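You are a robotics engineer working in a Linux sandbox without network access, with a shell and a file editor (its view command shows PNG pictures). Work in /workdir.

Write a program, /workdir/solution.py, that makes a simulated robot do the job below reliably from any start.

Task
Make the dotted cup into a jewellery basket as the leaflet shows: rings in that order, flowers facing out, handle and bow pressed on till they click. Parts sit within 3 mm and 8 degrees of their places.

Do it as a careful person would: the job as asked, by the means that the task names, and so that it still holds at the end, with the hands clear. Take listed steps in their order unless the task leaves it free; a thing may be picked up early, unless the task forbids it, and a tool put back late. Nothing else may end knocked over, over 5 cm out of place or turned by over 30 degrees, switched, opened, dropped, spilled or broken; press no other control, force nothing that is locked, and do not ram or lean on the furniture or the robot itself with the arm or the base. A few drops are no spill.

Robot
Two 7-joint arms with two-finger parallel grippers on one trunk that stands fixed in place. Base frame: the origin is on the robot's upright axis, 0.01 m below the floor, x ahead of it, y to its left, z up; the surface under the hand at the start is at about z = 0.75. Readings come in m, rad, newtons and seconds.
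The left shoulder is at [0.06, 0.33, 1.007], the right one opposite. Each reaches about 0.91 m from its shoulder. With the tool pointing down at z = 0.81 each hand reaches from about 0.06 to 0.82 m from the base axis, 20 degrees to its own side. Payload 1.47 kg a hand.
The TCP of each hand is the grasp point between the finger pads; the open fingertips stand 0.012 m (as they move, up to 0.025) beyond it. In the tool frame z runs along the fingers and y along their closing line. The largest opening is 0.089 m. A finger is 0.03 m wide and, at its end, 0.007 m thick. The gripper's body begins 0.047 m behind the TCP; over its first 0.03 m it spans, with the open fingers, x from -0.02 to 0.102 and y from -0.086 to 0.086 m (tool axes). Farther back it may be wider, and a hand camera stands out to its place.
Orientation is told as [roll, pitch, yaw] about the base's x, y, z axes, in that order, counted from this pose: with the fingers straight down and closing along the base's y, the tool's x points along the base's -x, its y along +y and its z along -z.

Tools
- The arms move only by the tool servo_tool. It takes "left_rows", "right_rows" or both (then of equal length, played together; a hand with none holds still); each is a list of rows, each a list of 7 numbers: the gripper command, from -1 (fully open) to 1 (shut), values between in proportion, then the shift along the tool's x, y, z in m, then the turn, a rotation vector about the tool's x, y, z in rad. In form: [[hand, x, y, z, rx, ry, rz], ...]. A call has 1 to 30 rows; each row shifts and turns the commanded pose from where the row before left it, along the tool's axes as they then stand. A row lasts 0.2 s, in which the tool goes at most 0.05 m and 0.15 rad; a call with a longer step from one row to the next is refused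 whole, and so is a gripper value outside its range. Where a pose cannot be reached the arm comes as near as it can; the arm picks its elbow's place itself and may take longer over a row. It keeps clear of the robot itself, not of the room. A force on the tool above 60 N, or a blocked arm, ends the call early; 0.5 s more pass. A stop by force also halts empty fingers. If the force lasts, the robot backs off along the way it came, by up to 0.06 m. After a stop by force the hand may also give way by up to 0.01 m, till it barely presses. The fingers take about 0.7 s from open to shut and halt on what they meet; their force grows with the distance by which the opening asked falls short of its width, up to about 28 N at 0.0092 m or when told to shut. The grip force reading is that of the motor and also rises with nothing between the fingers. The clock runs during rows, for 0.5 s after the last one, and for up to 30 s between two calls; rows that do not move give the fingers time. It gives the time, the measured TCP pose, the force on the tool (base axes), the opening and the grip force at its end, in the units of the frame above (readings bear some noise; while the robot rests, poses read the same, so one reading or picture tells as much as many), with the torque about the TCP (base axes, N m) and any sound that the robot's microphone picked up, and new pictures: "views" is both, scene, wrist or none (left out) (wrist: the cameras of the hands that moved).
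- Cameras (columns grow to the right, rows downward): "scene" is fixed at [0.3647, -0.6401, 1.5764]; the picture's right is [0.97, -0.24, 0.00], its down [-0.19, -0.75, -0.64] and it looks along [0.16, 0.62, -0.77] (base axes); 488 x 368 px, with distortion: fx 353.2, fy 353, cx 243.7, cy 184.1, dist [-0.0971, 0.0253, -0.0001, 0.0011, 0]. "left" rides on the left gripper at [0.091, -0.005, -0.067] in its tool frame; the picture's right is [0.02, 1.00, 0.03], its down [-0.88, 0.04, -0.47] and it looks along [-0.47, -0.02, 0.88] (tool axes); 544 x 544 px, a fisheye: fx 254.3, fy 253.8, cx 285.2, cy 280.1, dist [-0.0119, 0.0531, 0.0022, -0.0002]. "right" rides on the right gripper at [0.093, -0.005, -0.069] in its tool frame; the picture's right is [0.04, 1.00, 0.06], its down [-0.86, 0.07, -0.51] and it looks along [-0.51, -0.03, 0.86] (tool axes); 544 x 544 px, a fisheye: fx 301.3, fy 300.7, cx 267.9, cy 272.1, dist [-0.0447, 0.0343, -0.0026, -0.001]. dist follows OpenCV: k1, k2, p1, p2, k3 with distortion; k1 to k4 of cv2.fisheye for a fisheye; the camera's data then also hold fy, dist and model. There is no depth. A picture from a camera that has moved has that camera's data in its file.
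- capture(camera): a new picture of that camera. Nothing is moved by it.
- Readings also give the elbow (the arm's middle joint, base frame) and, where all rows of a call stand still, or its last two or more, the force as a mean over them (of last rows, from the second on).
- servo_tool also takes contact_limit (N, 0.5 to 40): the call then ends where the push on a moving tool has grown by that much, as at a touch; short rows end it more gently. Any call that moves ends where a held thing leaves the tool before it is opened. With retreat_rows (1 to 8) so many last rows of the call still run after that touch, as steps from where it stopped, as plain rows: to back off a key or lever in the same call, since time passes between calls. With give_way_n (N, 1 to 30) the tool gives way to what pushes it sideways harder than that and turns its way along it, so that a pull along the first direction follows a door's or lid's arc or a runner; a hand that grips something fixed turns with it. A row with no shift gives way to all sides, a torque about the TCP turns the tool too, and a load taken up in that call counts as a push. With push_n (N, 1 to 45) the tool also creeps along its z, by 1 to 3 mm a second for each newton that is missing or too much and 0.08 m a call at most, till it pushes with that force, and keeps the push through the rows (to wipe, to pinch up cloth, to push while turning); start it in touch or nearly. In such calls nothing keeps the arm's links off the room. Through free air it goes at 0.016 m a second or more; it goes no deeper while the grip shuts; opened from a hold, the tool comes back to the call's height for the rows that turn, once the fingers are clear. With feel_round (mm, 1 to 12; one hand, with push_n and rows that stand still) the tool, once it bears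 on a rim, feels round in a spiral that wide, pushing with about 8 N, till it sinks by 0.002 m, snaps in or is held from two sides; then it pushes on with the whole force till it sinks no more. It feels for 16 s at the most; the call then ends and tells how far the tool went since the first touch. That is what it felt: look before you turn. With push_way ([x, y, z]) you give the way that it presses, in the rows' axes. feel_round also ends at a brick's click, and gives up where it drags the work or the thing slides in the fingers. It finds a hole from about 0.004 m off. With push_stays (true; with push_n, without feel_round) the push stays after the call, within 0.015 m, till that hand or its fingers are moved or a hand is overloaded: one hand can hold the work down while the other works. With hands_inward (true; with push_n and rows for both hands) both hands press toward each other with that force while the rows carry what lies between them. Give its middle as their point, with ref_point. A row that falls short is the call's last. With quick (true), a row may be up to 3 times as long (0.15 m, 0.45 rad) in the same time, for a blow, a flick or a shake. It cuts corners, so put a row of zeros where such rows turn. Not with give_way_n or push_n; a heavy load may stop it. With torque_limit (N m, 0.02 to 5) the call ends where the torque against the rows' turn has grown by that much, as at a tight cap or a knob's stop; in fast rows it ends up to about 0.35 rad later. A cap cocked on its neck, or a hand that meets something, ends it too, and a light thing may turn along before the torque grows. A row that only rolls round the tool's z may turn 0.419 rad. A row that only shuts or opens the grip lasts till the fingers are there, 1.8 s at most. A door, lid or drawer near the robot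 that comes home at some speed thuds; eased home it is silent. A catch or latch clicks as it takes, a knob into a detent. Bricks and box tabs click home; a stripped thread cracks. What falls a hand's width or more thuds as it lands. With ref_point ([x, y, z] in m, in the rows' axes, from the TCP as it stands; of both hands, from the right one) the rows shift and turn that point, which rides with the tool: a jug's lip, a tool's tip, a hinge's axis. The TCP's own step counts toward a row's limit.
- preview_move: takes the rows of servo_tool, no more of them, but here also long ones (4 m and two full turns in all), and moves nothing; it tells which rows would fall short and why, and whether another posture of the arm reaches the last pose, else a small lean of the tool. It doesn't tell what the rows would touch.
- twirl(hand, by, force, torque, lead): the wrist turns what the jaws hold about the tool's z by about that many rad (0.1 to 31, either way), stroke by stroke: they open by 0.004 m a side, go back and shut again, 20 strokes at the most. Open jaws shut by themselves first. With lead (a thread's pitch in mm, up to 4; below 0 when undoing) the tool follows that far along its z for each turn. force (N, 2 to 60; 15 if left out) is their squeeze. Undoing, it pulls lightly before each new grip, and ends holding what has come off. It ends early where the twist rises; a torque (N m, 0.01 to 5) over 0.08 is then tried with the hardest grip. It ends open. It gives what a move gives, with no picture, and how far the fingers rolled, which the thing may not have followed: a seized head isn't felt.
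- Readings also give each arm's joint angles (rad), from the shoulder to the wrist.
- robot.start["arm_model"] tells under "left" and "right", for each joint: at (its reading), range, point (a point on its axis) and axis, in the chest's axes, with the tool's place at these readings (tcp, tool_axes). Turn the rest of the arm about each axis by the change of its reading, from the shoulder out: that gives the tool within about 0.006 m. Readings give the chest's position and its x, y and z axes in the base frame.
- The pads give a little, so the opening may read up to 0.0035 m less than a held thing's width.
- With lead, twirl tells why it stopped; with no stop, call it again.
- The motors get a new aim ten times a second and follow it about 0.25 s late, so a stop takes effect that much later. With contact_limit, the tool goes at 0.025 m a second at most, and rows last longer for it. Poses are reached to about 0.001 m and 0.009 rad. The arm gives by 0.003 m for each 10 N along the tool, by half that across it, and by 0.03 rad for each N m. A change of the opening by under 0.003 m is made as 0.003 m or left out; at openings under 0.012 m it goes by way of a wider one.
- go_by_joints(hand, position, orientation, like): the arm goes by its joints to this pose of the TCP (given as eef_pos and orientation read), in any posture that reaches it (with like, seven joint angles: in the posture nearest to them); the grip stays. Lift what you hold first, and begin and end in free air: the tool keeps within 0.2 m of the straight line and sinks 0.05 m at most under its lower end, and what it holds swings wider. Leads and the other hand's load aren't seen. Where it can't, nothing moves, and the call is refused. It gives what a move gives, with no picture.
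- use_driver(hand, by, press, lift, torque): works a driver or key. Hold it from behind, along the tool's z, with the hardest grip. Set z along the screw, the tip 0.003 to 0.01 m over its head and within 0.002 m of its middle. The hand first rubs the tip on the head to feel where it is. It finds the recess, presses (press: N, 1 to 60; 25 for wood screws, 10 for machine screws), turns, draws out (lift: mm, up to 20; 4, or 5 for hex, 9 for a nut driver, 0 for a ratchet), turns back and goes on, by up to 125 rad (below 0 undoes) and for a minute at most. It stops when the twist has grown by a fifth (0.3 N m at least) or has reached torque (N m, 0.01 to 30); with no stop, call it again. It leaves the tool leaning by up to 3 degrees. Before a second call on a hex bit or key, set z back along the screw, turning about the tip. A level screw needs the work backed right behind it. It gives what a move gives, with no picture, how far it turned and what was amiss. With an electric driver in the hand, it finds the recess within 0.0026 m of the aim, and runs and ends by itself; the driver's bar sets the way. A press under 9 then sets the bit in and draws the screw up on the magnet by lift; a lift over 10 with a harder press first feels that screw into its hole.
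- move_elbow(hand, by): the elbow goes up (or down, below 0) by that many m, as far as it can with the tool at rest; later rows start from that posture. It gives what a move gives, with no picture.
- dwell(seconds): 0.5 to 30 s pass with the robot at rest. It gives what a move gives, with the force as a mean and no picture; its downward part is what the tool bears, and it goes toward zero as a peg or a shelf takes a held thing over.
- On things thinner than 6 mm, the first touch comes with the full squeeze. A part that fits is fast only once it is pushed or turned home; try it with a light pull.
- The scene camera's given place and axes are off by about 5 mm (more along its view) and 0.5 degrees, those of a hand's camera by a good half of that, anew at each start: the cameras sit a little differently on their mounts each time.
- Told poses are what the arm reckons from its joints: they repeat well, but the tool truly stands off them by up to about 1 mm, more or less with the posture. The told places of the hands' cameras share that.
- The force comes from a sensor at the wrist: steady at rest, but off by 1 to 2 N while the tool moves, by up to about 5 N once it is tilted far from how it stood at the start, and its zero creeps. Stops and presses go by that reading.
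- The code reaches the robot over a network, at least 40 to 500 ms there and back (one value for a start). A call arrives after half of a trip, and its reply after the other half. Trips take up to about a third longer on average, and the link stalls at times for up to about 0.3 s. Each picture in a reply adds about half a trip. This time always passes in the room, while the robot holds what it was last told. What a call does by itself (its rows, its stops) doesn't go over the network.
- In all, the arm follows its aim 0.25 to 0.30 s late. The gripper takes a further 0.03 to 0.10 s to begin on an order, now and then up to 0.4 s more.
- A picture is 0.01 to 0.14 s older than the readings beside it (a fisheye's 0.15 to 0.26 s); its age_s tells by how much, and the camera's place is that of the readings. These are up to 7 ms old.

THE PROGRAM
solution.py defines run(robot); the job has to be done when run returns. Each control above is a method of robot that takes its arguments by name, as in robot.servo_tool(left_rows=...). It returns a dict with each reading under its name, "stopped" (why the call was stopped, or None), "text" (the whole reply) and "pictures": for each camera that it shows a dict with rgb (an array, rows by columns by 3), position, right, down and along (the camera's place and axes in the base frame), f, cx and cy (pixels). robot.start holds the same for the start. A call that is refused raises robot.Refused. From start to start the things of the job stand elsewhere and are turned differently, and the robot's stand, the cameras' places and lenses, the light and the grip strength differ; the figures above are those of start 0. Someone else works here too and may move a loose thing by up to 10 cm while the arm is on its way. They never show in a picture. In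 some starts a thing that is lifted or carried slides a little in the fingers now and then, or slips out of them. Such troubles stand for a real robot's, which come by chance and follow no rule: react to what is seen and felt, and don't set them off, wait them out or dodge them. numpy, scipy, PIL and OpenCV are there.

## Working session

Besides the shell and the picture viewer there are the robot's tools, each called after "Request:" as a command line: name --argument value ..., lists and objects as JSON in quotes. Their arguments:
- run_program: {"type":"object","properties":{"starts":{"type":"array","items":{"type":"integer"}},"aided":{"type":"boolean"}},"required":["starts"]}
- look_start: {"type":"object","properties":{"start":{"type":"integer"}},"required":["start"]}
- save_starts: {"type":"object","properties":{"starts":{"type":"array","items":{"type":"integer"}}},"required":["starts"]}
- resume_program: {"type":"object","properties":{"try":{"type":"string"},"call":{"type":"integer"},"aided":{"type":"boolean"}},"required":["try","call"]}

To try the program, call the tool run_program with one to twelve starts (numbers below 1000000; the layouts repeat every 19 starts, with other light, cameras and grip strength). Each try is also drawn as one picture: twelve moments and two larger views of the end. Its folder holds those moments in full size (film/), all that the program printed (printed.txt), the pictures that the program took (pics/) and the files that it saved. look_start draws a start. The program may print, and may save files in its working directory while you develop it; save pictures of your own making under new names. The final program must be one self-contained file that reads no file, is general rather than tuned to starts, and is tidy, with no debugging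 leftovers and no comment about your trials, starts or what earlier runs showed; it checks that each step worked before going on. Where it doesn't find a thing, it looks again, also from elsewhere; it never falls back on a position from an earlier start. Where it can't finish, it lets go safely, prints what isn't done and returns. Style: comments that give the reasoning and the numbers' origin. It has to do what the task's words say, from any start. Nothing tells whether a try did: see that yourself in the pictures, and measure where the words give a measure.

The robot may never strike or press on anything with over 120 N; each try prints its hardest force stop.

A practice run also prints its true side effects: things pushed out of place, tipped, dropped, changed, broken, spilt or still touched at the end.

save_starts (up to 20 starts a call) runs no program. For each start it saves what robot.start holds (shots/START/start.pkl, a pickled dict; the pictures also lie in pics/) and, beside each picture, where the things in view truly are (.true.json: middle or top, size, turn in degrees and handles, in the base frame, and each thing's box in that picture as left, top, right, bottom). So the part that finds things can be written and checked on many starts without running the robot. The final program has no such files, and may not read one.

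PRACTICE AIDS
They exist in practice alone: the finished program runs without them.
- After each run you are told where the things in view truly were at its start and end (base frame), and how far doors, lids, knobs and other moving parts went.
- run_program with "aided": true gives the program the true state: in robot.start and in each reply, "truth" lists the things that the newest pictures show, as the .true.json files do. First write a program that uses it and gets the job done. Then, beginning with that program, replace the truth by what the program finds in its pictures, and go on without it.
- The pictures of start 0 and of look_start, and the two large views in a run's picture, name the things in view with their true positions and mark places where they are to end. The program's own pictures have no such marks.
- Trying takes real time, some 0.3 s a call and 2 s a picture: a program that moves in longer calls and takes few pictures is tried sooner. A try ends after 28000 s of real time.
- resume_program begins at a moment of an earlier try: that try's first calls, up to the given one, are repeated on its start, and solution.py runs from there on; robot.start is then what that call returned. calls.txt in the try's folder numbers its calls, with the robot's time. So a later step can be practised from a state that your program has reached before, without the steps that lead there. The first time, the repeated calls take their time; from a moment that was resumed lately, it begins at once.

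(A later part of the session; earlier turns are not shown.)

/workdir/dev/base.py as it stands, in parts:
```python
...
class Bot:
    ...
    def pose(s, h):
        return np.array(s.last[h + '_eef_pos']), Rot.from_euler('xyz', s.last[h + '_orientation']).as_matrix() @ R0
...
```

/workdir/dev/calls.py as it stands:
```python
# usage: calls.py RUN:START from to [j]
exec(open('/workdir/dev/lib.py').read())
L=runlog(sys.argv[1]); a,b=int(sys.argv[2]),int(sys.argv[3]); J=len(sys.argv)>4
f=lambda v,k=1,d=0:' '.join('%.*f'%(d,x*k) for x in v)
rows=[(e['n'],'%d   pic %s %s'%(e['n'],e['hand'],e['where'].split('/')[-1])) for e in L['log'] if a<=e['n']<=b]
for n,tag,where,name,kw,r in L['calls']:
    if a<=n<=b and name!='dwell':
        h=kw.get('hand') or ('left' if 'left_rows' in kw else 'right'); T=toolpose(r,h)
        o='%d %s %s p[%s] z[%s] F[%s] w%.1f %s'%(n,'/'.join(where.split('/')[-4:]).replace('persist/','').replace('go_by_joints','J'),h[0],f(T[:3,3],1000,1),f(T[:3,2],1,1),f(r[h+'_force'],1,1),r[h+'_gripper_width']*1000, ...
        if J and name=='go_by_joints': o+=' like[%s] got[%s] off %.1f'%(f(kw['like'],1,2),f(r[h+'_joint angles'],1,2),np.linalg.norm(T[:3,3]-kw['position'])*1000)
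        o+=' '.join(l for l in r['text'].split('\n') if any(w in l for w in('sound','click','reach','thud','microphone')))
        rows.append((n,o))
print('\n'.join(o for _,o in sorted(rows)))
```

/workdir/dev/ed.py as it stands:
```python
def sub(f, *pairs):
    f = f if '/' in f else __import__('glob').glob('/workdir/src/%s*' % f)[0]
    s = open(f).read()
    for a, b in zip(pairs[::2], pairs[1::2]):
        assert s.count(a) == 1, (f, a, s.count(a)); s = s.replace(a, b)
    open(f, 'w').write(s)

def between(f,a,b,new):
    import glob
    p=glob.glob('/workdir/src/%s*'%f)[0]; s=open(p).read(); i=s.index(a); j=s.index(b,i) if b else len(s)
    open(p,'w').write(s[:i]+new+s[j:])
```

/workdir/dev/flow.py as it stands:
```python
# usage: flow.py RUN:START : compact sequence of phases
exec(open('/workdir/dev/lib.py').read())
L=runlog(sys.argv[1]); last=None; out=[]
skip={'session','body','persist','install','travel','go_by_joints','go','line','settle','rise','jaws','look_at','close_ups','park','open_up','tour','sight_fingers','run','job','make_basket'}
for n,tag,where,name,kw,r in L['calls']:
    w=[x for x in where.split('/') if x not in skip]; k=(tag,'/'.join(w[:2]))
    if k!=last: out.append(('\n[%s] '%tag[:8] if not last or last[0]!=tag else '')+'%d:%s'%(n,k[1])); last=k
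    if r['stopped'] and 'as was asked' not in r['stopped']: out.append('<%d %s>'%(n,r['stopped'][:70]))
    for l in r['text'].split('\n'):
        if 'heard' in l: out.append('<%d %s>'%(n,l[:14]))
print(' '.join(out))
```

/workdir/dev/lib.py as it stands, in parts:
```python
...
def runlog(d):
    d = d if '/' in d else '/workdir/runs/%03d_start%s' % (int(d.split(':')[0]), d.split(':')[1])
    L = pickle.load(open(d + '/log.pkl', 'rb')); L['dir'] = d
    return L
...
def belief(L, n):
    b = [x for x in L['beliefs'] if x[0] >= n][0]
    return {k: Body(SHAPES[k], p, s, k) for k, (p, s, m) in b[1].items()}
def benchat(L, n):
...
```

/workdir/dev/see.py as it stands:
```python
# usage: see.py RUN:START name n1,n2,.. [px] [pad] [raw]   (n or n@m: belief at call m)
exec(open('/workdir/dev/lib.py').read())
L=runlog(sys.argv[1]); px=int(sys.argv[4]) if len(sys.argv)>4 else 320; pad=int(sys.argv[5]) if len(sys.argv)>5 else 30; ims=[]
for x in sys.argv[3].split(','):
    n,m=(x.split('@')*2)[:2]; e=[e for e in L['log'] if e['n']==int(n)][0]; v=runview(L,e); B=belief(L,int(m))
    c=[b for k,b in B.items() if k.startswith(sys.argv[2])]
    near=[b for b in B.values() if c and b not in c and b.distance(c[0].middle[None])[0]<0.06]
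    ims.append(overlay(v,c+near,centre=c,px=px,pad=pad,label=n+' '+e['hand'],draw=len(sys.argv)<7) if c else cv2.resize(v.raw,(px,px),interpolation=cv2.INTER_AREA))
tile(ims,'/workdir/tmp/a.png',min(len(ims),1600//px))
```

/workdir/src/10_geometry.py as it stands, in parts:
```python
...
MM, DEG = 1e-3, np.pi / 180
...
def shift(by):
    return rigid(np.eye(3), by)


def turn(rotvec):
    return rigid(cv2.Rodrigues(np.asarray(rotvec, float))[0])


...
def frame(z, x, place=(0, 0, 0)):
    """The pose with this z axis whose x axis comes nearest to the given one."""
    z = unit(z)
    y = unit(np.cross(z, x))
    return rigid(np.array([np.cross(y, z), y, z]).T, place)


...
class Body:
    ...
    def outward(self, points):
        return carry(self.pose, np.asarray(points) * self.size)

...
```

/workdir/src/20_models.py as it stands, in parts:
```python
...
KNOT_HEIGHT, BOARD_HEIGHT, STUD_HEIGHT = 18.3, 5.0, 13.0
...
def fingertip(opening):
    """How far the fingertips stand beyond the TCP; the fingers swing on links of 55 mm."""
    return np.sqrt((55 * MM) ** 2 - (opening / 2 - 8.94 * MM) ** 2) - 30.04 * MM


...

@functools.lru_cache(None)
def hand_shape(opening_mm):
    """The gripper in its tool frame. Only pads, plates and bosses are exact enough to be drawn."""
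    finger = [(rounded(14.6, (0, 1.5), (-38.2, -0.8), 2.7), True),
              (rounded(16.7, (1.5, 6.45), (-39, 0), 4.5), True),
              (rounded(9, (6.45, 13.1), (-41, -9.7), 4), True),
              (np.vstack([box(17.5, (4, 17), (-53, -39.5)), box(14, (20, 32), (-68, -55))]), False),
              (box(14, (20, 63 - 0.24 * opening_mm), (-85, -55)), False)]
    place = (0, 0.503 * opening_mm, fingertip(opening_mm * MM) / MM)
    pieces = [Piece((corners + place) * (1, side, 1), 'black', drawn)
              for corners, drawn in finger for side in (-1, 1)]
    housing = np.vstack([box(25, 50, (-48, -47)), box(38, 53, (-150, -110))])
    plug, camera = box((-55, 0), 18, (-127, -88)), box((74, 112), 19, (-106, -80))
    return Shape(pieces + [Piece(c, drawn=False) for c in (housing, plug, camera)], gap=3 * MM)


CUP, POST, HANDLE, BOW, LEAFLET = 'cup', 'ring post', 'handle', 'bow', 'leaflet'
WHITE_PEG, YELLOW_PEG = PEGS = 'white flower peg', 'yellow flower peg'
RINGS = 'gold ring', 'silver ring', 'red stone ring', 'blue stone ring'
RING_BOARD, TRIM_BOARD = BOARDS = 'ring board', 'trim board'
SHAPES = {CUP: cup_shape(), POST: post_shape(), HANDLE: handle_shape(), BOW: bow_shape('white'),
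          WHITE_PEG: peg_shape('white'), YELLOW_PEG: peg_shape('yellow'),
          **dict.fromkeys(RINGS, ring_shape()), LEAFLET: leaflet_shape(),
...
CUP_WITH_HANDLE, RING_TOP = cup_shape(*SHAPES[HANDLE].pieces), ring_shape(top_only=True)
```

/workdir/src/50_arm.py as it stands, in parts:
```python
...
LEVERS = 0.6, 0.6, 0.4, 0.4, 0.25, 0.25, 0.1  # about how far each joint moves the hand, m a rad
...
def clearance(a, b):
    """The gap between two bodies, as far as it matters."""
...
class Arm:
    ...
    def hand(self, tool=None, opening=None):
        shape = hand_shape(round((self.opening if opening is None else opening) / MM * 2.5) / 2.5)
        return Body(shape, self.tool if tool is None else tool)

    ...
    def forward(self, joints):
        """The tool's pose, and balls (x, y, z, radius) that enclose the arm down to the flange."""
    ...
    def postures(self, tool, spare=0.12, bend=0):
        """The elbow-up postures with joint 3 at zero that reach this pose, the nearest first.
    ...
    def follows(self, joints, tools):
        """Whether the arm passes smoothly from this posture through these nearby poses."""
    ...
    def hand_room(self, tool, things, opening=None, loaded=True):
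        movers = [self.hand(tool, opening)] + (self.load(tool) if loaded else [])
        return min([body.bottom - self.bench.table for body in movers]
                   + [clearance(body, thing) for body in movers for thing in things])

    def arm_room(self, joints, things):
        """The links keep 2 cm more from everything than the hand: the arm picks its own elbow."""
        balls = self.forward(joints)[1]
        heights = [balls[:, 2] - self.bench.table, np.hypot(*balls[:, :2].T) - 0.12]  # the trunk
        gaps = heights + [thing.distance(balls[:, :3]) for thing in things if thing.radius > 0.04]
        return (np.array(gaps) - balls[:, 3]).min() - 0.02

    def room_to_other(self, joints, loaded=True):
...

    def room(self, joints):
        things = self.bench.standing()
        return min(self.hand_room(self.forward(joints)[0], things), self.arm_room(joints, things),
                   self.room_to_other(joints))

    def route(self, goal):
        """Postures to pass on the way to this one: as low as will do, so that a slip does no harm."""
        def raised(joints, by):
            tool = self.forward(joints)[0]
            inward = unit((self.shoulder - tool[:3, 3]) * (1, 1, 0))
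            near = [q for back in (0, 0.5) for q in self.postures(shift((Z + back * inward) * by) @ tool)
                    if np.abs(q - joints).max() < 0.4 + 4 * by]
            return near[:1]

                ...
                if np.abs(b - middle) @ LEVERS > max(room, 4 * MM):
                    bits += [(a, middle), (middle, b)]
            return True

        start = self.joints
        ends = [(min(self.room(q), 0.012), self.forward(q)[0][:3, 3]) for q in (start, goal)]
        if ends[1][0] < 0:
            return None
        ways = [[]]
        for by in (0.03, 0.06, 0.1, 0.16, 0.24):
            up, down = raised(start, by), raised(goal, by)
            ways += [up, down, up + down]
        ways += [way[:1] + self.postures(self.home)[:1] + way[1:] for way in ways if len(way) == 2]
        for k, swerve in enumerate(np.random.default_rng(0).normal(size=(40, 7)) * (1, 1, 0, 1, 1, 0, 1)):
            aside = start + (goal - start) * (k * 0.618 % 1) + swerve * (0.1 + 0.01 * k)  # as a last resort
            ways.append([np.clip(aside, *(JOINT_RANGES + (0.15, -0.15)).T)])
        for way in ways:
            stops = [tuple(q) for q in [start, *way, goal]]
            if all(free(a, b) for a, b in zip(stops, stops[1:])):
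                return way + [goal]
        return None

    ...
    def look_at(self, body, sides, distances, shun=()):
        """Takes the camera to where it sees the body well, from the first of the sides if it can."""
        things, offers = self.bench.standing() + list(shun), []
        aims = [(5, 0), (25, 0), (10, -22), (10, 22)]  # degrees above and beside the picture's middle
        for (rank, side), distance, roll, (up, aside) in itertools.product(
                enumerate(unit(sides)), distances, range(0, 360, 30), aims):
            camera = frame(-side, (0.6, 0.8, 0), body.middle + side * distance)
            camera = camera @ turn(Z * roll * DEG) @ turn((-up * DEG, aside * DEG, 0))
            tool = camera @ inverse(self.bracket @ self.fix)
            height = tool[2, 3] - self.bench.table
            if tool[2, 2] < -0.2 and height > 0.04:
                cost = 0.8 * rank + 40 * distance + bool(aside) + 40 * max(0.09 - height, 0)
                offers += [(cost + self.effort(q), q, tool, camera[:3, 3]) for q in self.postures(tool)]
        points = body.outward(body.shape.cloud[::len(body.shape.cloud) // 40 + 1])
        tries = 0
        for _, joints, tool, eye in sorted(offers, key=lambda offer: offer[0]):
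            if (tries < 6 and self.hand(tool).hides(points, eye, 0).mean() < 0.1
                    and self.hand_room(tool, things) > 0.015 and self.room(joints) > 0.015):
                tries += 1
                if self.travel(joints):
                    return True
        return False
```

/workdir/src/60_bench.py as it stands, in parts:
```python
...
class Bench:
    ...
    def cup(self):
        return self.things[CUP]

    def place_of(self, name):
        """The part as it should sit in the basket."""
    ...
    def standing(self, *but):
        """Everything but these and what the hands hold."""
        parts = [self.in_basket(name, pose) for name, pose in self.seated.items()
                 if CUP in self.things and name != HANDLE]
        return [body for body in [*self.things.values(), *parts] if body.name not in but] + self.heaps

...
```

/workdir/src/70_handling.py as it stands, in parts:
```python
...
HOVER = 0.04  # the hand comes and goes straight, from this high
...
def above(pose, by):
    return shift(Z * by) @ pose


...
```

Request:
run_program --starts '[196,197,199,203,204,205]' --aided true

```text
start 196: the program ran to its end; ended at 1593 s after 1096 calls; force stops 0; side effects: none; picture: runs/023_start196/film.png
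truly, at the start (base frame, m): basket body middle [0.713, 0.106, 0.765], turned -53.0 degrees; ring post middle [0.733, 0.307, 0.768], turned -95.0 degrees; wide gold ring middle [0.581, 0.347, 0.756], turned -70.0 degrees; blue stone ring middle [0.646, 0.361, 0.756], turned -50.0 degrees; red stone ring middle [0.66, 0.296, 0.756], turned 169.0 degrees; wide silver ring middle [0.595, 0.282, 0.756], turned -10.0 degrees; white flower peg middle [0.643, -0.296, 0.756], turned 138.0 degrees; yellow flower peg middle [0.707, -0.146, 0.751], turned 102.0 degrees; arched handle middle [0.786, -0.172, 0.791], turned -112.0 degrees; white bow middle [0.703, -0.255, 0.751], turned 82.0 degrees; ring board middle [0.656, 0.363, 0.749], turned -78.0 degrees
truly, at the end (base frame, m): basket body middle [0.38, -0.002, 0.765], turned -89.0 degrees; ring post middle [0.379, -0.002, 0.768], turned -138.0 degrees; wide silver ring middle [0.377, -0.002, 0.769], turned -33.0 degrees; white flower peg middle [0.341, -0.002, 0.789], turned -90.0 degrees; yellow flower peg middle [0.417, 0.0, 0.789], turned 93.0 degrees; arched handle middle [0.38, -0.002, 0.812], turned -89.0 degrees; white bow middle [0.38, -0.002, 0.859], turned -88.0 degrees; ring board middle [0.656, 0.363, 0.749], turned -78.0 degrees
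Setback: the blue stone ring slipped out of the fingers.
Setback: the red stone ring slipped out of the fingers.
Setback: the red stone ring is not where it was.
Setback: the red stone ring slipped out of the fingers.
1593.0 1096 170

start 197: the program ran to its end; ended at 1303 s after 763 calls; force stops 0; side effects: none; picture: runs/023_start197/film.png
truly, at the start (base frame, m): basket body middle [0.711, 0.067, 0.759], turned -120.0 degrees; ring post middle [0.754, 0.362, 0.763], turned 77.0 degrees; wide gold ring middle [0.661, 0.311, 0.75], turned -81.0 degrees; blue stone ring middle [0.613, 0.228, 0.75], turned -47.0 degrees; red stone ring middle [0.678, 0.246, 0.75], turned 161.0 degrees; wide silver ring middle [0.596, 0.294, 0.75], turned 8.0 degrees; white flower peg middle [0.581, -0.299, 0.75], turned -47.0 degrees; yellow flower peg middle [0.701, -0.169, 0.745], turned -167.0 degrees; arched handle middle [0.747, -0.189, 0.786], turned -85.0 degrees; white bow middle [0.634, -0.139, 0.745], turned 138.0 degrees; trim board middle [0.723, -0.23, 0.748], turned -85.0 degrees; ring board middle [0.67, 0.313, 0.743], turned -75.0 degrees
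truly, at the end (base frame, m): basket body middle [0.379, -0.001, 0.759], turned -90.0 degrees; ring post middle [0.378, -0.001, 0.763], turned 17.0 degrees; wide silver ring middle [0.378, -0.001, 0.764], turned -38.0 degrees; white flower peg middle [0.34, -0.002, 0.784], turned -87.0 degrees; yellow flower peg middle [0.418, 0.0, 0.784], turned 92.0 degrees; arched handle middle [0.379, -0.001, 0.808], turned 90.0 degrees; white bow middle [0.379, -0.001, 0.855], turned -89.0 degrees; ring board middle [0.67, 0.313, 0.743], turned -75.0 degrees
1303.3 763 130

start 199: the program ran to its end; ended at 1161 s after 783 calls; force stops 0; side effects: none; picture: runs/023_start199/film.png
truly, at the start (base frame, m): basket body middle [0.693, 0.028, 0.757], turned -65.0 degrees; ring post middle [0.703, 0.206, 0.76], turned 102.0 degrees; wide gold ring middle [0.544, 0.229, 0.748], turned -69.0 degrees; blue stone ring middle [0.609, 0.231, 0.748], turned 112.0 degrees; red stone ring middle [0.542, 0.294, 0.748], turned -54.0 degrees; wide silver ring middle [0.607, 0.296, 0.748], turned -23.0 degrees; white flower peg middle [0.521, -0.215, 0.743], turned -38.0 degrees; yellow flower peg middle [0.657, -0.228, 0.743], turned -71.0 degrees; arched handle middle [0.634, -0.169, 0.783], turned -73.0 degrees; white bow middle [0.657, -0.347, 0.738], turned -49.0 degrees; ring board middle [0.616, 0.296, 0.742], turned -88.0 degrees; trim board middle [0.62, -0.212, 0.746], turned -73.0 degrees; jewellery basket leaflet middle [0.898, 0.008, 0.866], turned -84.0 degrees
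truly, at the end (base frame, m): basket body middle [0.38, -0.001, 0.757], turned -89.0 degrees; ring post middle [0.38, -0.001, 0.76], turned 59.0 degrees; wide gold ring middle [0.379, 0.0, 0.744], turned -134.0 degrees; blue stone ring middle [0.379, 0.0, 0.75], turned 70.0 degrees; red stone ring middle [0.38, 0.0, 0.755], turned -99.0 degrees; wide silver ring middle [0.379, 0.0, 0.761], turned -77.0 degrees; white flower peg middle [0.343, -0.001, 0.78], turned -90.0 degrees; yellow flower peg middle [0.418, 0.001, 0.78], turned 95.0 degrees; arched handle middle [0.38, -0.001, 0.803], turned 91.0 degrees; white bow middle [0.38, -0.001, 0.849], turned -89.0 degrees; trim board middle [0.62, -0.212, 0.746], turned -73.0 degrees; ring board middle [0.616, 0.296, 0.742], turned -88.0 degrees
1160.6 783 117

start 203: the program ran to its end; ended at 1019 s after 623 calls; force stops 0; side effects: none; picture: runs/023_start203/film.png
truly, at the start (base frame, m): basket body middle [0.656, 0.042, 0.762], turned -94.0 degrees; ring post middle [0.676, 0.342, 0.766], turned -81.0 degrees; wide gold ring middle [0.669, 0.259, 0.752], turned -77.0 degrees; blue stone ring middle [0.671, 0.187, 0.752], turned 97.0 degrees; red stone ring middle [0.598, 0.184, 0.752], turned 154.0 degrees; wide silver ring middle [0.596, 0.257, 0.752], turned 176.0 degrees; white flower peg middle [0.47, -0.299, 0.752], turned -139.0 degrees; yellow flower peg middle [0.763, -0.182, 0.747], turned 172.0 degrees; arched handle middle [0.661, -0.211, 0.791], turned -93.0 degrees; white bow middle [0.633, -0.25, 0.747], turned -102.0 degrees; trim board middle [0.63, -0.251, 0.75], turned -93.0 degrees
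truly, at the end (base frame, m): basket body middle [0.381, 0.001, 0.762], turned -89.0 degrees; ring post middle [0.381, 0.0, 0.766], turned -109.0 degrees; wide gold ring middle [0.382, 0.001, 0.748], turned -133.0 degrees; blue stone ring middle [0.38, 0.002, 0.755], turned 40.0 degrees; red stone ring middle [0.381, 0.001, 0.761], turned 100.0 degrees; wide silver ring middle [0.381, 0.001, 0.767], turned 135.0 degrees; white flower peg middle [0.467, -0.283, 0.742], turned -159.0 degrees; yellow flower peg middle [0.763, -0.182, 0.747], turned 172.0 degrees; arched handle middle [0.661, -0.211, 0.791], turned -93.0 degrees; white bow middle [0.633, -0.25, 0.747], turned -102.0 degrees; trim board middle [0.63, -0.251, 0.75], turned -93.0 degrees; ring board middle [0.679, 0.26, 0.745], turned -88.0 degrees
Setback: the white flower peg sits wrongly in the fingers.
Setback: no hand can take the white flower peg as it lies.
Setback: no hand can take the white flower peg as it lies.
Setback: no hand can take the white flower peg as it lies.
Setback: no hand can take the white flower peg as it lies.
Traceback (most recent call last):
  File "solution.py", line 1866, in install
    arm = next((arm for arm in bench.arms if arm.held), None) or pick_up(bench, name, hover)
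                                                                 ~~~~~~~^^^^^^^^^^^^^^^^^^^^
  File "solution.py", line 1709, in pick_up
    way = direct or plan_detour(bench, part, goals, hover)
                    ~~~~~~~~~~~^^^^^^^^^^^^^^^^^^^^^^^^^^^
  File "solution.py", line 1699, in plan_detour
    raise Setback(f'no hand can take the {body.name} as it lies')
<run_path>.Setback: no hand can take the white flower peg as it lies
1018.8 623 115

start 204: the program ran to its end; ended at 1323 s after 825 calls; force stops 0; side effects: none; picture: runs/023_start204/film.png
truly, at the start (base frame, m): basket body middle [0.779, -0.019, 0.76], turned -108.0 degrees; ring post middle [0.715, 0.346, 0.763], turned -124.0 degrees; wide gold ring middle [0.681, 0.3, 0.751], turned -104.0 degrees; blue stone ring middle [0.659, 0.237, 0.751], turned -103.0 degrees; red stone ring middle [0.744, 0.278, 0.751], turned 109.0 degrees; wide silver ring middle [0.722, 0.215, 0.751], turned 138.0 degrees; white flower peg middle [0.61, -0.136, 0.751], turned 155.0 degrees; yellow flower peg middle [0.683, -0.34, 0.746], turned -83.0 degrees; arched handle middle [0.709, -0.238, 0.786], turned -89.0 degrees; white bow middle [0.782, -0.299, 0.745], turned 51.0 degrees; white t-shirt middle [0.523, -0.753, 0.763], its own corners (two of the hem, then the upper outer ends) [[0.583, -0.778, 0.737], [0.565, -0.688, 0.737], [0.538, -0.658, 0.737], [0.557, -0.839, 0.737]], the middle of its top edge [0.426, -0.72, 0.737], 20% lying open
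truly, at the end (base frame, m): basket body middle [0.382, 0.0, 0.76], turned -91.0 degrees; ring post middle [0.381, 0.0, 0.763], turned -139.0 degrees; wide silver ring middle [0.381, 0.001, 0.764], turned 94.0 degrees; white flower peg middle [0.343, 0.002, 0.784], turned -93.0 degrees; yellow flower peg middle [0.42, 0.0, 0.784], turned 90.0 degrees; arched handle middle [0.382, 0.0, 0.807], turned 89.0 degrees; white bow middle [0.382, 0.0, 0.854], turned -91.0 degrees; trim board middle [0.683, -0.276, 0.748], turned -89.0 degrees
1322.6 825 134

start 205: the program ran to its end; ended at 1722 s after 960 calls; force stops 0; side effects: none; picture: runs/023_start205/film.png
truly, at the start (base frame, m): basket body middle [0.748, -0.297, 0.766], turned -130.0 degrees; ring post middle [0.827, -0.074, 0.769], turned 46.0 degrees; wide gold ring middle [0.674, -0.044, 0.756], turned -82.0 degrees; blue stone ring middle [0.756, 0.016, 0.756], turned 88.0 degrees; red stone ring middle [0.685, 0.027, 0.756], turned 113.0 degrees; wide silver ring middle [0.745, -0.055, 0.756], turned -40.0 degrees; white flower peg middle [0.51, -0.554, 0.751], turned 33.0 degrees; yellow flower peg middle [0.773, -0.408, 0.756], turned -61.0 degrees; arched handle middle [0.678, -0.48, 0.794], turned -103.0 degrees; white bow middle [0.692, -0.417, 0.75], turned -3.0 degrees; trim board middle [0.641, -0.513, 0.753], turned -103.0 degrees; ring board middle [0.766, 0.014, 0.749], turned -99.0 degrees
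truly, at the end (base frame, m): basket body middle [0.381, -0.04, 0.766], turned -88.0 degrees; ring post middle [0.38, -0.04, 0.769], turned -87.0 degrees; wide silver ring middle [0.38, -0.04, 0.77], turned 6.0 degrees; white flower peg middle [0.34, -0.041, 0.792], turned -89.0 degrees; yellow flower peg middle [0.422, -0.04, 0.792], turned 90.0 degrees; arched handle middle [0.381, -0.04, 0.817], turned 92.0 degrees; white bow middle [0.692, -0.417, 0.75], turned -4.0 degrees; trim board middle [0.647, -0.512, 0.753], turned -104.0 degrees
Setback: the bow did not go home.
Setback: the bow did not go home.
Setback: the bow did not go home.
Setback: the bow did not go home.
Setback: the bow did not go home.
Traceback (most recent call last):
  File "solution.py", line 1934, in persist
    return step(bench, *arguments)
  File "solution.py", line 1876, in install
    insert(arm)
    ~~~~~~^^^^^
  File "solution.py", line 1820, in insert
    raise Setback(f'the {name} did not go home')
<run_path>.Setback: the bow did not go home
1722.3 960 159
```

```bash
cd /workdir; grep -h "white flower\|matches" runs/023_start203/notes.txt | tail -22 | cut -c1-130 | head -12; echo; grep -h "bow\|press" runs/023_start205/notes.txt | cut -c1-130 | head -24
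```

```text
441: matches 0.71 0.71 0.7
478: matches 0.72 0.72 0.71
486: matches 0.7 0.7 0.7
490: matches 0.63 0.63 0.63
513: inspect white flower peg 0.55 [ 0.47 -0.3   0.75]
518: take white flower peg 0.43 [ 0.21  0.5  -0.01]
522: take white flower peg 0.5 [ 0.    0.37 -0.05]
529: matches 0.55 0.57 0.78
529: load white flower peg 0.78 [-9.99 -0.82 -9.39] [  0.5  -24.47  -0.56]
533: matches 0.66 0.69 0.58
533: load white flower peg 0.66 [0.27 0.18 0.05] 
539: SETBACK the white flower peg sits wrongly in the fingers

60: locate bow 0.67 [ 0.69 -0.42  0.75]
660: press False 10.7 [ 0.56  0.23 -0.7 ]
693: press True 20.1 [ 0.27 -0.56 -1.6 ]
710: inspect bow 0.66 [ 0.69 -0.42  0.75]
715: take bow 0.64 [-0.28 -0.23  0.02]
719: take bow 0.67 [-0.51 -0.12 -0.01]
726: load bow 0.65 [-0.52  0.14  0.61] 
736: load bow 0.64 [ 0.64 -0.05 -0.33] 
736: align bow [ -1.29   0.77 -14.87] 0.58
740: load bow 0.67 [-0.22 -0.18  0.25] 
740: align bow [ 0.1  -0.02 -0.21] 0.04
742: insert bow 1.29 False
748: press False 11.0 [ 0.04  0.23 -0.5 ]
751: SETBACK the bow did not go home
763: load bow 0.66 [-0.37 -0.07  0.49] 
763: align bow [  0.56   0.04 -15.08] 0.15
767: load bow 0.68 [-0.02 -0.04  0.29] 
767: align bow [-0.01 -0.06  0.29] 0.02
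769: insert bow 1.38 False
775: press False 10.6 [-0.1  0.1 -0.9]
778: SETBACK the bow did not go home
788: load bow 0.64 [-0.87  0.12  0.38] 
809: inspect bow 0.67 [ 0.69 -0.42  0.75]
814: take bow 0.67 [-0.35 -0.35 -0.03]
```

```bash
cd /workdir && python3 dev/flow.py 23:205 | tail -1 | cut -c1-700; python3 dev/flow.py 23:203 | tail -1 | cut -c1-500
```

```text
[bow] 699:pick_up/inspect 711:pick_up/take 727:bring 732:watch 734:align 742:insert 743:insert/press 750:insert/push_home 751:insert 752:draw_back 757:bring 758:watch 761:align 769:insert 770:insert/press 777:insert/push_home 778:insert 779:draw_back 785:draw_back/set_down 795:draw_back 798:pick_up/inspect 810:pick_up/take 826:bring 828:watch 830:align 838:insert 839:insert/press 846:insert/push_home 847:insert 848:draw_back 853:bring 854:watch 856:align 864:insert 865:insert/press 872:insert/push_home 873:insert 874:draw_back 879:draw_back/set_down 889:draw_back 892:pick_up/inspect 904:pick_up/take 920:bring 922:watch 924:align 932:insert 933:insert/press 941:insert/push_home 942:insert 943
[white fl] 500:pick_up/inspect 514:pick_up/take 530:set_down/bring 532:set_down 537:set_down/let_go 540:draw_back 544:pick_up/inspect 577:draw_back 580:pick_up/inspect 592:draw_back 595:pick_up/inspect 607:draw_back 610:pick_up/inspect 622:draw_back
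```

```bash
cd /workdir && cat > tmp/q.py <<'E'
exec(open('/workdir/dev/lib.py').read())
L=runlog('23:205'); b=benchat(L,750); b.cup.shape=CUP_WITH_HANDLE; arm=b.left
print(b.right.tool, b.right.opening, b.right.joints, arm.tool[:3,3], arm.opening)
name=BOW; part=b.place_of(name); top = part.outward(Z * KNOT_HEIGHT * MM)
for lean, side in itertools.product((0, 18, -18, 28, -28, 38, -38), (1, -1)):
    corner = np.array([12.2 * MM * np.sign(lean), 0, fingertip(0) - 4.5 * MM])
    tool = frame(-Z, side * part.pose[:3, 1], top + Z * 4.5 * MM) @ turn(-Y * lean * DEG) @ shift(-corner)
    way = [above(tool, 6 * MM) @ shift(-Z * back) for back in np.linspace(HOVER, 0, 5)]
    print(lean,side,tool[:3,2],'hands %.0f'%(clearance(arm.hand(tool),b.right.hand())*1000),[round(arm.room_to_other(q,False)*1000) for q in arm.postures(tool,0.18,1)],[(arm.follows(q,way),round(arm.room(q)*1000)) for q in arm.postures(way[0],bend=1)])
E
python3 tmp/q.py; python3 dev/see.py 23:203 white 505@514,513@514,522@523,529@529,529@530,533@534 266 40
```

```text
[[ 0.4145  0.0345 -0.9094  0.4021]
 [ 0.0181 -0.9994 -0.0297 -0.039 ]
 [-0.9099 -0.0041 -0.4148  0.8696]
 [ 0.      0.      0.      1.    ]] 0.0472 [ 0.463  0.929 -0.007  1.169  0.454  2.105  0.419] [0.418  0.0748 0.9136] 0.0
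0 1 [ 0.  0. -1.] hands 6 [-21] [(True, -37)]
0 -1 [ 0.  0. -1.] hands 10 [-21] [(True, -33)]
18 1 [-0.3089 -0.0098 -0.9511] hands -9 [-42] [(True, -39)]
18 -1 [ 0.3089  0.0098 -0.9511] hands 10 [5] [(True, -20)]
-18 1 [ 0.3089  0.0098 -0.9511] hands 10 [-1] [(True, -20)]
-18 -1 [-0.3089 -0.0098 -0.9511] hands 9 [-42] [(True, -39)]
28 1 [-0.4692 -0.0148 -0.8829] hands -10 [-57] [(True, -50)]
28 -1 [ 0.4692  0.0148 -0.8829] hands 11 [6] [(True, 4)]
-28 1 [ 0.4692  0.0148 -0.8829] hands 11 [-8] [(True, -8)]
-28 -1 [-0.4692 -0.0148 -0.8829] hands -1 [-57] [(True, -50)]
38 1 [-0.6154 -0.0194 -0.788 ] hands -11 [-73] [(True, -67)]
38 -1 [ 0.6154  0.0194 -0.788 ] hands 11 [6] [(True, -9)]
-38 1 [ 0.6154  0.0194 -0.788 ] hands 11 [6] [(True, -9)]
-38 -1 [-0.6154 -0.0194 -0.788 ] hands -11 [-73] [(True, -67)]Traceback (most recent call last):
  File "/workdir/dev/see.py", line 5, in <module>
    n,m=(x.split('@')*2)[:2]; e=[e for e in L['log'] if e['n']==int(n)][0]; v=runview(L,e); B=belief(L,int(m))
                                ~~~~~~~~~~~~~~~~~~~~~~~~~~~~~~~~~~~~~~~^^^
IndexError: list index out of range
```

```bash
cd /workdir && cat > tmp/e.py <<'E'
exec(open('dev/ed.py').read())
between('50','    def room(self','    def route','''    def rooms(self, joints):
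        things = self.bench.standing()
        return np.array([self.hand_room(self.forward(joints)[0], things), self.arm_room(joints, things),
                         self.room_to_other(joints)])

''')
between('50','        @functools.lru_cache(None)\n        def free','        ways = [[]]','''        @functools.lru_cache(None)
        def free(a, b, slope):
            """Halves the leg till the room at the middle of each bit covers the whole bit.

            2 cm of room are asked, but less near an end of the way that has less itself.
            """
            bits = [(np.array(a), np.array(b))]
            for a, b in bits:
                middle = (a + b) / 2
                rooms, place = self.rooms(middle), self.forward(middle)[0][:3, 3]
                need = np.min([there - 2 * MM + slope * np.linalg.norm(place - end) for there, end in ends], 0)
                if (rooms < np.minimum(need, 0.02)).any():
                    return False
                if np.abs(b - middle) @ LEVERS > max(min(rooms + (0, 0.02, 0.005)), 4 * MM):
                    bits += [(a, middle), (middle, b)]
            return True

        start = self.joints
        ends = [(np.minimum(self.rooms(q), 0.012), self.forward(q)[0][:3, 3]) for q in (start, goal)]
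        if ends[1][0][0] < 0:
            return None
''')
sub('50','''        for way in ways:
            stops''','''        for slope, way in itertools.product((0.1, 0.02), ways):
            stops''','if all(free(a, b) for a, b','if all(free(a, b, slope) for a, b','self.room(joints) > 0.015','self.rooms(joints).min() > 0.015')
E
python3 tmp/e.py; grep -n "\.room(" src/*.py dev/*.py | head -3; sed -i 's/round(arm.room(q)\*1000)/np.round(arm.rooms(q)*1000),len(arm.route(q) or [])/' tmp/q.py; time python3 tmp/q.py; python3 dev/calls.py 23:203 500 540 | grep -v "/J " | cut -c1-140
```

```text
dev/t_kin.py:8:        T,balls=a.forward(a.joints); t0=time.time(); P=a.postures(a.tool); t1=time.time(); rm=a.room(a.joints); t2=time.time()
[[ 0.4145  0.0345 -0.9094  0.4021]
 [ 0.0181 -0.9994 -0.0297 -0.039 ]
 [-0.9099 -0.0041 -0.4148  0.8696]
 [ 0.      0.      0.      1.    ]] 0.0472 [ 0.463  0.929 -0.007  1.169  0.454  2.105  0.419] [0.418  0.0748 0.9136] 0.0
0 1 [ 0.  0. -1.] hands 6 [-21] [(True, array([ 30.,  52., -37.]), 2)]
0 -1 [ 0.  0. -1.] hands 10 [-21] [(True, array([ 30.,  52., -33.]), 0)]
18 1 [-0.3089 -0.0098 -0.9511] hands -9 [-42] [(True, array([ 30.,  58., -39.]), 2)]
18 -1 [ 0.3089  0.0098 -0.9511] hands 10 [5] [(True, array([ 30.,  37., -20.]), 2)]
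-18 1 [ 0.3089  0.0098 -0.9511] hands 10 [-1] [(True, array([ 30.,  37., -20.]), 2)]
-18 -1 [-0.3089 -0.0098 -0.9511] hands 9 [-42] [(True, array([ 30.,  58., -39.]), 2)]
28 1 [-0.4692 -0.0148 -0.8829] hands -10 [-57] [(True, array([ 30.,  64., -50.]), 1)]
28 -1 [ 0.4692  0.0148 -0.8829] hands 11 [6] [(True, array([30., 22.,  4.]), 0)]
-28 1 [ 0.4692  0.0148 -0.8829] hands 11 [-8] [(True, array([30., 22., -8.]), 2)]
-28 -1 [-0.4692 -0.0148 -0.8829] hands -1 [-57] [(True, array([ 30.,  64., -50.]), 2)]
38 1 [-0.6154 -0.0194 -0.788 ] hands -11 [-73] [(True, array([ 30.,  79., -67.]), 1)]
38 -1 [ 0.6154  0.0194 -0.788 ] hands 11 [6] [(True, array([30., -9.,  6.]), 2)]
-38 1 [ 0.6154  0.0194 -0.788 ] hands 11 [6] [(True, array([30., -9.,  6.]), 2)]
-38 -1 [-0.6154 -0.0194 -0.788 ] hands -11 [-73] [(True, array([ 30.,  79., -67.]), 2)]
506   pic right close_ups
509   pic right close_ups
513   pic right close_ups
514 take/take_hold/narrow/jaws r p[463.8 -294.1 823.0] z[0.1 0.2 -1.0] F[0.2 0.1 0.4] w18.1 
518   pic right take_hold
519 pick_up/take/take_hold/line r p[477.0 -306.7 822.6] z[-0.3 0.3 -0.9] F[0.0 0.1 0.3] w17.6 
520 pick_up/take/take_hold/line r p[476.6 -305.9 797.2] z[-0.3 0.3 -0.9] F[0.1 0.0 0.3] w17.6 
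522   pic right take_hold
523 pick_up/take/take_hold/line r p[476.6 -305.9 797.4] z[-0.3 0.3 -0.9] F[0.2 0.0 0.5] w17.6 
524 pick_up/take/take_hold/line r p[476.5 -306.0 782.2] z[-0.3 0.3 -0.9] F[0.1 0.2 0.3] w17.6 
525 pick_up/take/take_hold/jaws r p[476.5 -306.0 782.2] z[-0.3 0.3 -0.9] F[0.1 0.0 0.3] w8.4 
526 install/pick_up/take/line r p[476.2 -305.9 798.0] z[-0.3 0.3 -0.9] F[-0.1 0.0 0.2] w8.4 
527 pick_up/take/rise/line r p[476.5 -306.0 822.2] z[-0.3 0.3 -0.9] F[0.1 0.1 0.4] w8.4 
529   pic right take
530 set_down/bring/rise/line r p[476.3 -305.9 844.6] z[-0.3 0.3 -0.9] F[0.0 0.0 0.1] w8.4 
533   pic right set_down
534 install/set_down/line r p[476.2 -304.0 816.7] z[-0.5 0.6 -0.7] F[-0.1 -0.1 0.3] w8.4 
535 install/set_down/line r p[476.0 -303.9 781.7] z[-0.5 0.6 -0.7] F[0.2 0.2 0.3] w8.4 
536 install/set_down/line r p[476.0 -303.9 776.5] z[-0.5 0.6 -0.7] F[0.1 0.0 0.5] w8.4 stopped in row 10 (right hand): the force on the tool
537 install/set_down/let_go/jaws r p[475.9 -303.8 776.6] z[-0.5 0.6 -0.7] F[0.1 0.0 0.3] w18.5 
538 install/set_down/let_go/line r p[475.8 -303.9 792.3] z[-0.5 0.6 -0.7] F[0.1 0.0 0.1] w18.5 
539 set_down/let_go/rise/line r p[475.7 -303.7 832.4] z[-0.5 0.6 -0.7] F[0.0 0.1 0.0] w18.5 
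real	0m24.123s
user	0m24.057s
sys	0m0.064s
```

```bash
cd /workdir && python3 dev/see.py 23:203 white 506@514,509@514,513@514,522@523,529@528,529@530,533@534,622@622 380 40; python3 - <<'E'
exec(open('/workdir/dev/lib.py').read())
L=runlog('23:203')
for e in L['log']:
    if e['n'] in (513,522,529,533,622): t=e['truth'][WHITE_PEG]; x=belief(L,e['n'])[WHITE_PEG]; print(e['n'],t['centre'],t['yaw'],t['tilt'],t['foot_top_z'],'belief',x.middle,x.pose[2,:3])
print(L['beliefs'][-1][2])
E
```

```text
513 [0.47, -0.299, 0.752] -139.0 0 [0.736, 0.769] belief [ 0.4696 -0.2989  0.7521] [0.0164 0.0023 0.9999]
522 [0.47, -0.299, 0.752] -139.0 0 [0.736, 0.769] belief [ 0.4696 -0.2985  0.752 ] [0.0164 0.0023 0.9999]
529 [0.47, -0.298, 0.792] -137.0 1 [0.775, 0.809] belief [ 0.4777 -0.3084  0.7964] [ 0.0106 -0.4122  0.9111]
533 [0.462, -0.287, 0.794] -138.0 24 [0.776, 0.812] belief [ 0.4702 -0.2983  0.7923] [ 0.0197 -0.0007  0.9998]
0.7358833104175628Traceback (most recent call last):
  File "/workdir/dev/see.py", line 5, in <module>
    n,m=(x.split('@')*2)[:2]; e=[e for e in L['log'] if e['n']==int(n)][0]; v=runview(L,e); B=belief(L,int(m))
                                ~~~~~~~~~~~~~~~~~~~~~~~~~~~~~~~~~~~~~~~^^^
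IndexError: list index out of range
```

View /workdir/tmp/a.png

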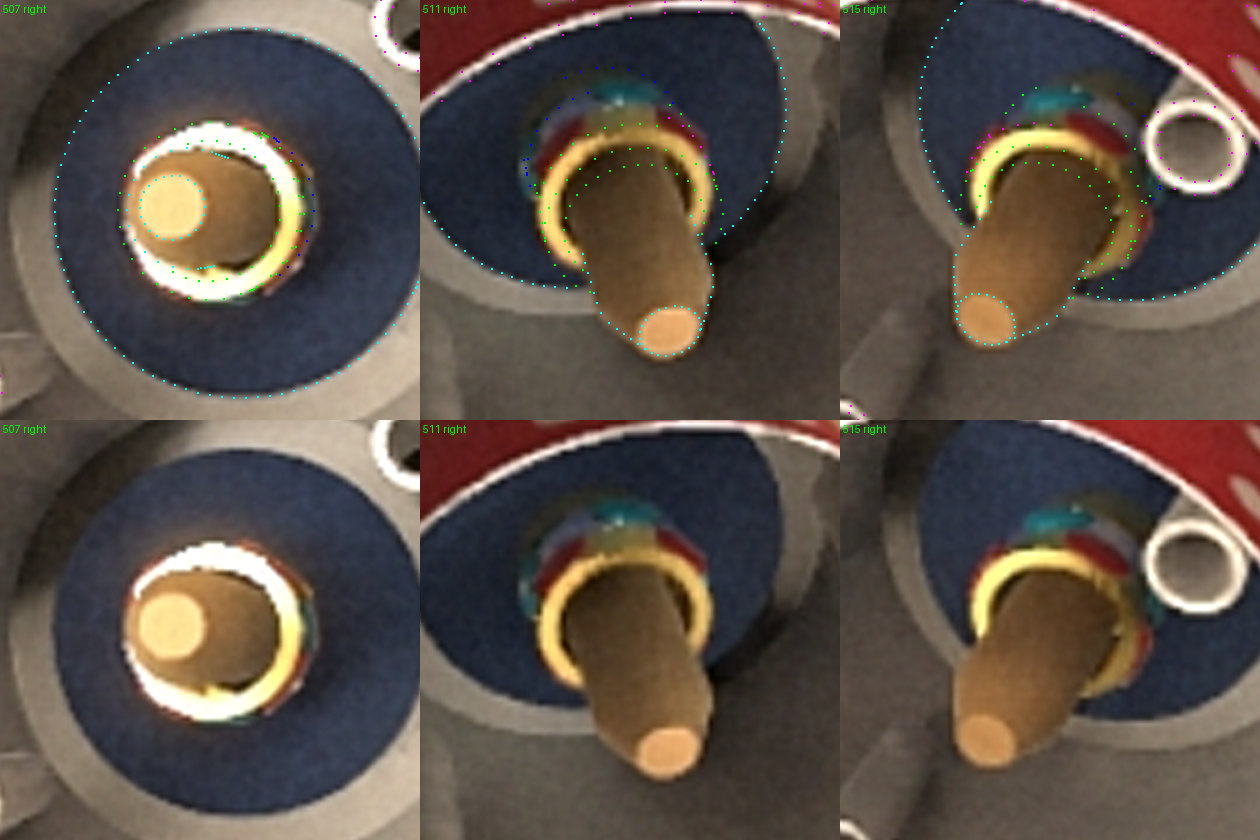

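```bash
cd /workdir && grep -h "white flower" runs/023_start203/notes.txt | tail -11 | cut -c1-100; python3 - <<'E'
exec(open('/workdir/dev/lib.py').read())
L=runlog('23:203'); e=L['log'][-1]
t=e['truth'][WHITE_PEG]; x=belief(L,e['n'])[WHITE_PEG]; print([e['n'] for e in L['log'][-3:]],t['centre'],t['yaw'],t['tilt'],t['foot_top_z'],'belief',x.middle,x.pose[2,:3],x.bottom)
os.system('python3 dev/see.py 23:203 white 513@514,529@528,529@530,%s 266 40'%','.join('%d@%d'%(a['n'],e['n']) for a in L['log'][-3:]))
E
```

```text
539: SETBACK the white flower peg sits wrongly in the fingers
554: inspect white flower peg 0.2 [ 0.46 -0.29  0.75]
565: locate white flower peg 0.67 [ 0.47 -0.28  0.74]
576: inspect white flower peg 0.62 [ 0.47 -0.28  0.74]
576: SETBACK no hand can take the white flower peg as it lies
591: inspect white flower peg 0.62 [ 0.47 -0.28  0.74]
591: SETBACK no hand can take the white flower peg as it lies
606: inspect white flower peg 0.62 [ 0.47 -0.28  0.74]
606: SETBACK no hand can take the white flower peg as it lies
621: inspect white flower peg 0.61 [ 0.47 -0.28  0.74]
621: SETBACK no hand can take the white flower peg as it lies
[613, 617, 621] [0.467, -0.283, 0.742] -159.0 90 [0.736, 0.748] belief [ 0.4674 -0.2828  0.7409] [-0.0298  0.9995 -0.0104] 0.7348272226695838
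```

View /workdir/tmp/a.png

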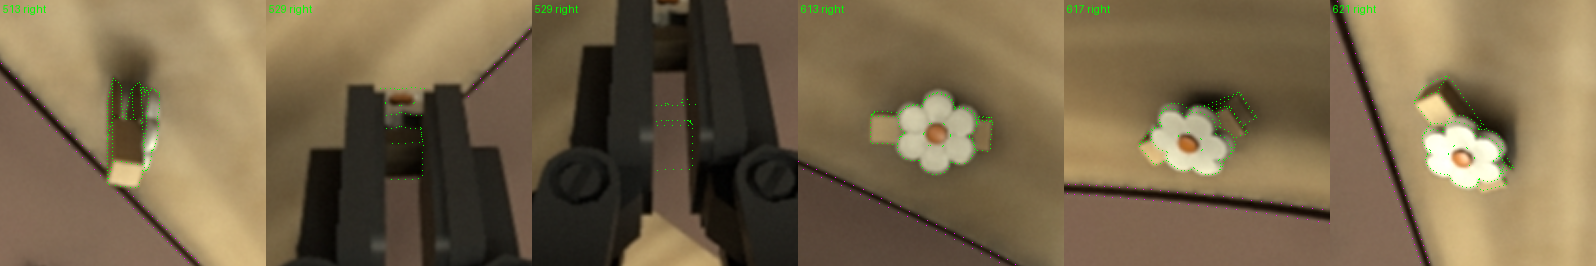

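```bash
cd /workdir && for r in 0 1 2 3 4; do echo "peg $r: $(python3 dev/p2.py white $r 4)"; done; for r in 0 1 2 3; do echo "bow $r: $(python3 dev/p2.py bow $r 4)"; done; echo "post: $(python3 dev/p2.py 'ring p' 1 6)"; echo "ring: $(python3 dev/p2.py 'silver' 0 6)"
```

```text
peg 0: 0 (0.41 -0.04) cup3 D r 0.7 8 6s | 1 (0.46 -0.12) cup30 r 1.6 8 0s | 2 (0.39 -0.21) cup30 D r 0.1 35 5s | 3 (0.49 -0.22) cup30 r 1.9 7 0s
peg 1: 0 (0.41 -0.04) cup10 r 0.3 7 0s | 1 (0.46 -0.12) cup30 r 0.4 8 0s | 2 (0.39 -0.21) cup30 r 0.1 8 0s | 3 (0.49 -0.22) cup30 r 0.3 7 0s
peg 2: 0 (0.41 -0.04) cup3 NONE 2s | 1 (0.46 -0.12) cup30 NONE 3s | 2 (0.39 -0.21) cup30 NONE 4s | 3 (0.49 -0.22) cup30 NONE 2s
peg 3: 0 (0.41 -0.04) cup9 NONE 15s | 1 (0.46 -0.12) cup30 D r 2.7 8 20s | 2 (0.39 -0.21) cup30 NONE 12s | 3 (0.49 -0.22) cup30 D r 3.1 8 11s
peg 4: 0 (0.41 -0.04) cup7 NONE 2s | 1 (0.46 -0.12) cup30 NONE 3s | 2 (0.39 -0.21) cup30 NONE 4s | 3 (0.49 -0.22) cup30 NONE 2s
bow 0: 0 (0.47 -0.01) cup26 D r 0.2 21 3s | 1 (0.53 -0.12) cup30 D r 0.2 22 3s | 2 (0.48 -0.17) cup30 r 2.5 49 0s | 3 (0.54 -0.19) cup30 r 2.9 43 0s
bow 1: 0 (0.47 -0.01) cup28 r 0.1 43 0s | 1 (0.53 -0.12) cup30 r 0.0 46 0s | 2 (0.48 -0.17) cup30 r 0.0 49 0s | 3 (0.54 -0.19) cup30 r 0.0 43 0s
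bow 2: 0 (0.47 -0.01) cup28 NONE 8s | 1 (0.53 -0.12) cup30 NONE 6s | 2 (0.48 -0.17) cup30 NONE 28s | 3 (0.54 -0.19) cup30 NONE 8s
bow 3: 0 (0.47 -0.01) cup32 l 1.3 10 0s | 1 (0.53 -0.12) cup30 r 1.3 10 0s | 2 (0.48 -0.17) cup30 r 1.3 11 0s | 3 (0.54 -0.19) cup30 r 1.3 10 0s
post: 0 (0.47 0.07) cup30 NONE 4s | 1 (0.56 0.08) cup30 NONE 5s | 2 (0.52 0.09) cup30 NONE 7s | 3 (0.57 0.27) cup30 NONE 4s | 4 (0.36 0.05) cup8 NONE 4s | 5 (0.45 0.32) cup30 NONE 6s
ring: 0 (0.45 0.08) cup30 l 0.0 21 0s | 1 (0.51 0.05) cup30 l 0.0 22 0s | 2 (0.54 0.08) cup30 l 0.0 24 0s | 3 (0.45 0.25) cup30 l 0.0 21 0s | 4 (0.36 0.05) cup10 l 0.0 22 0s | 5 (0.56 0.17) cup30 l 0.0 21 0s
```

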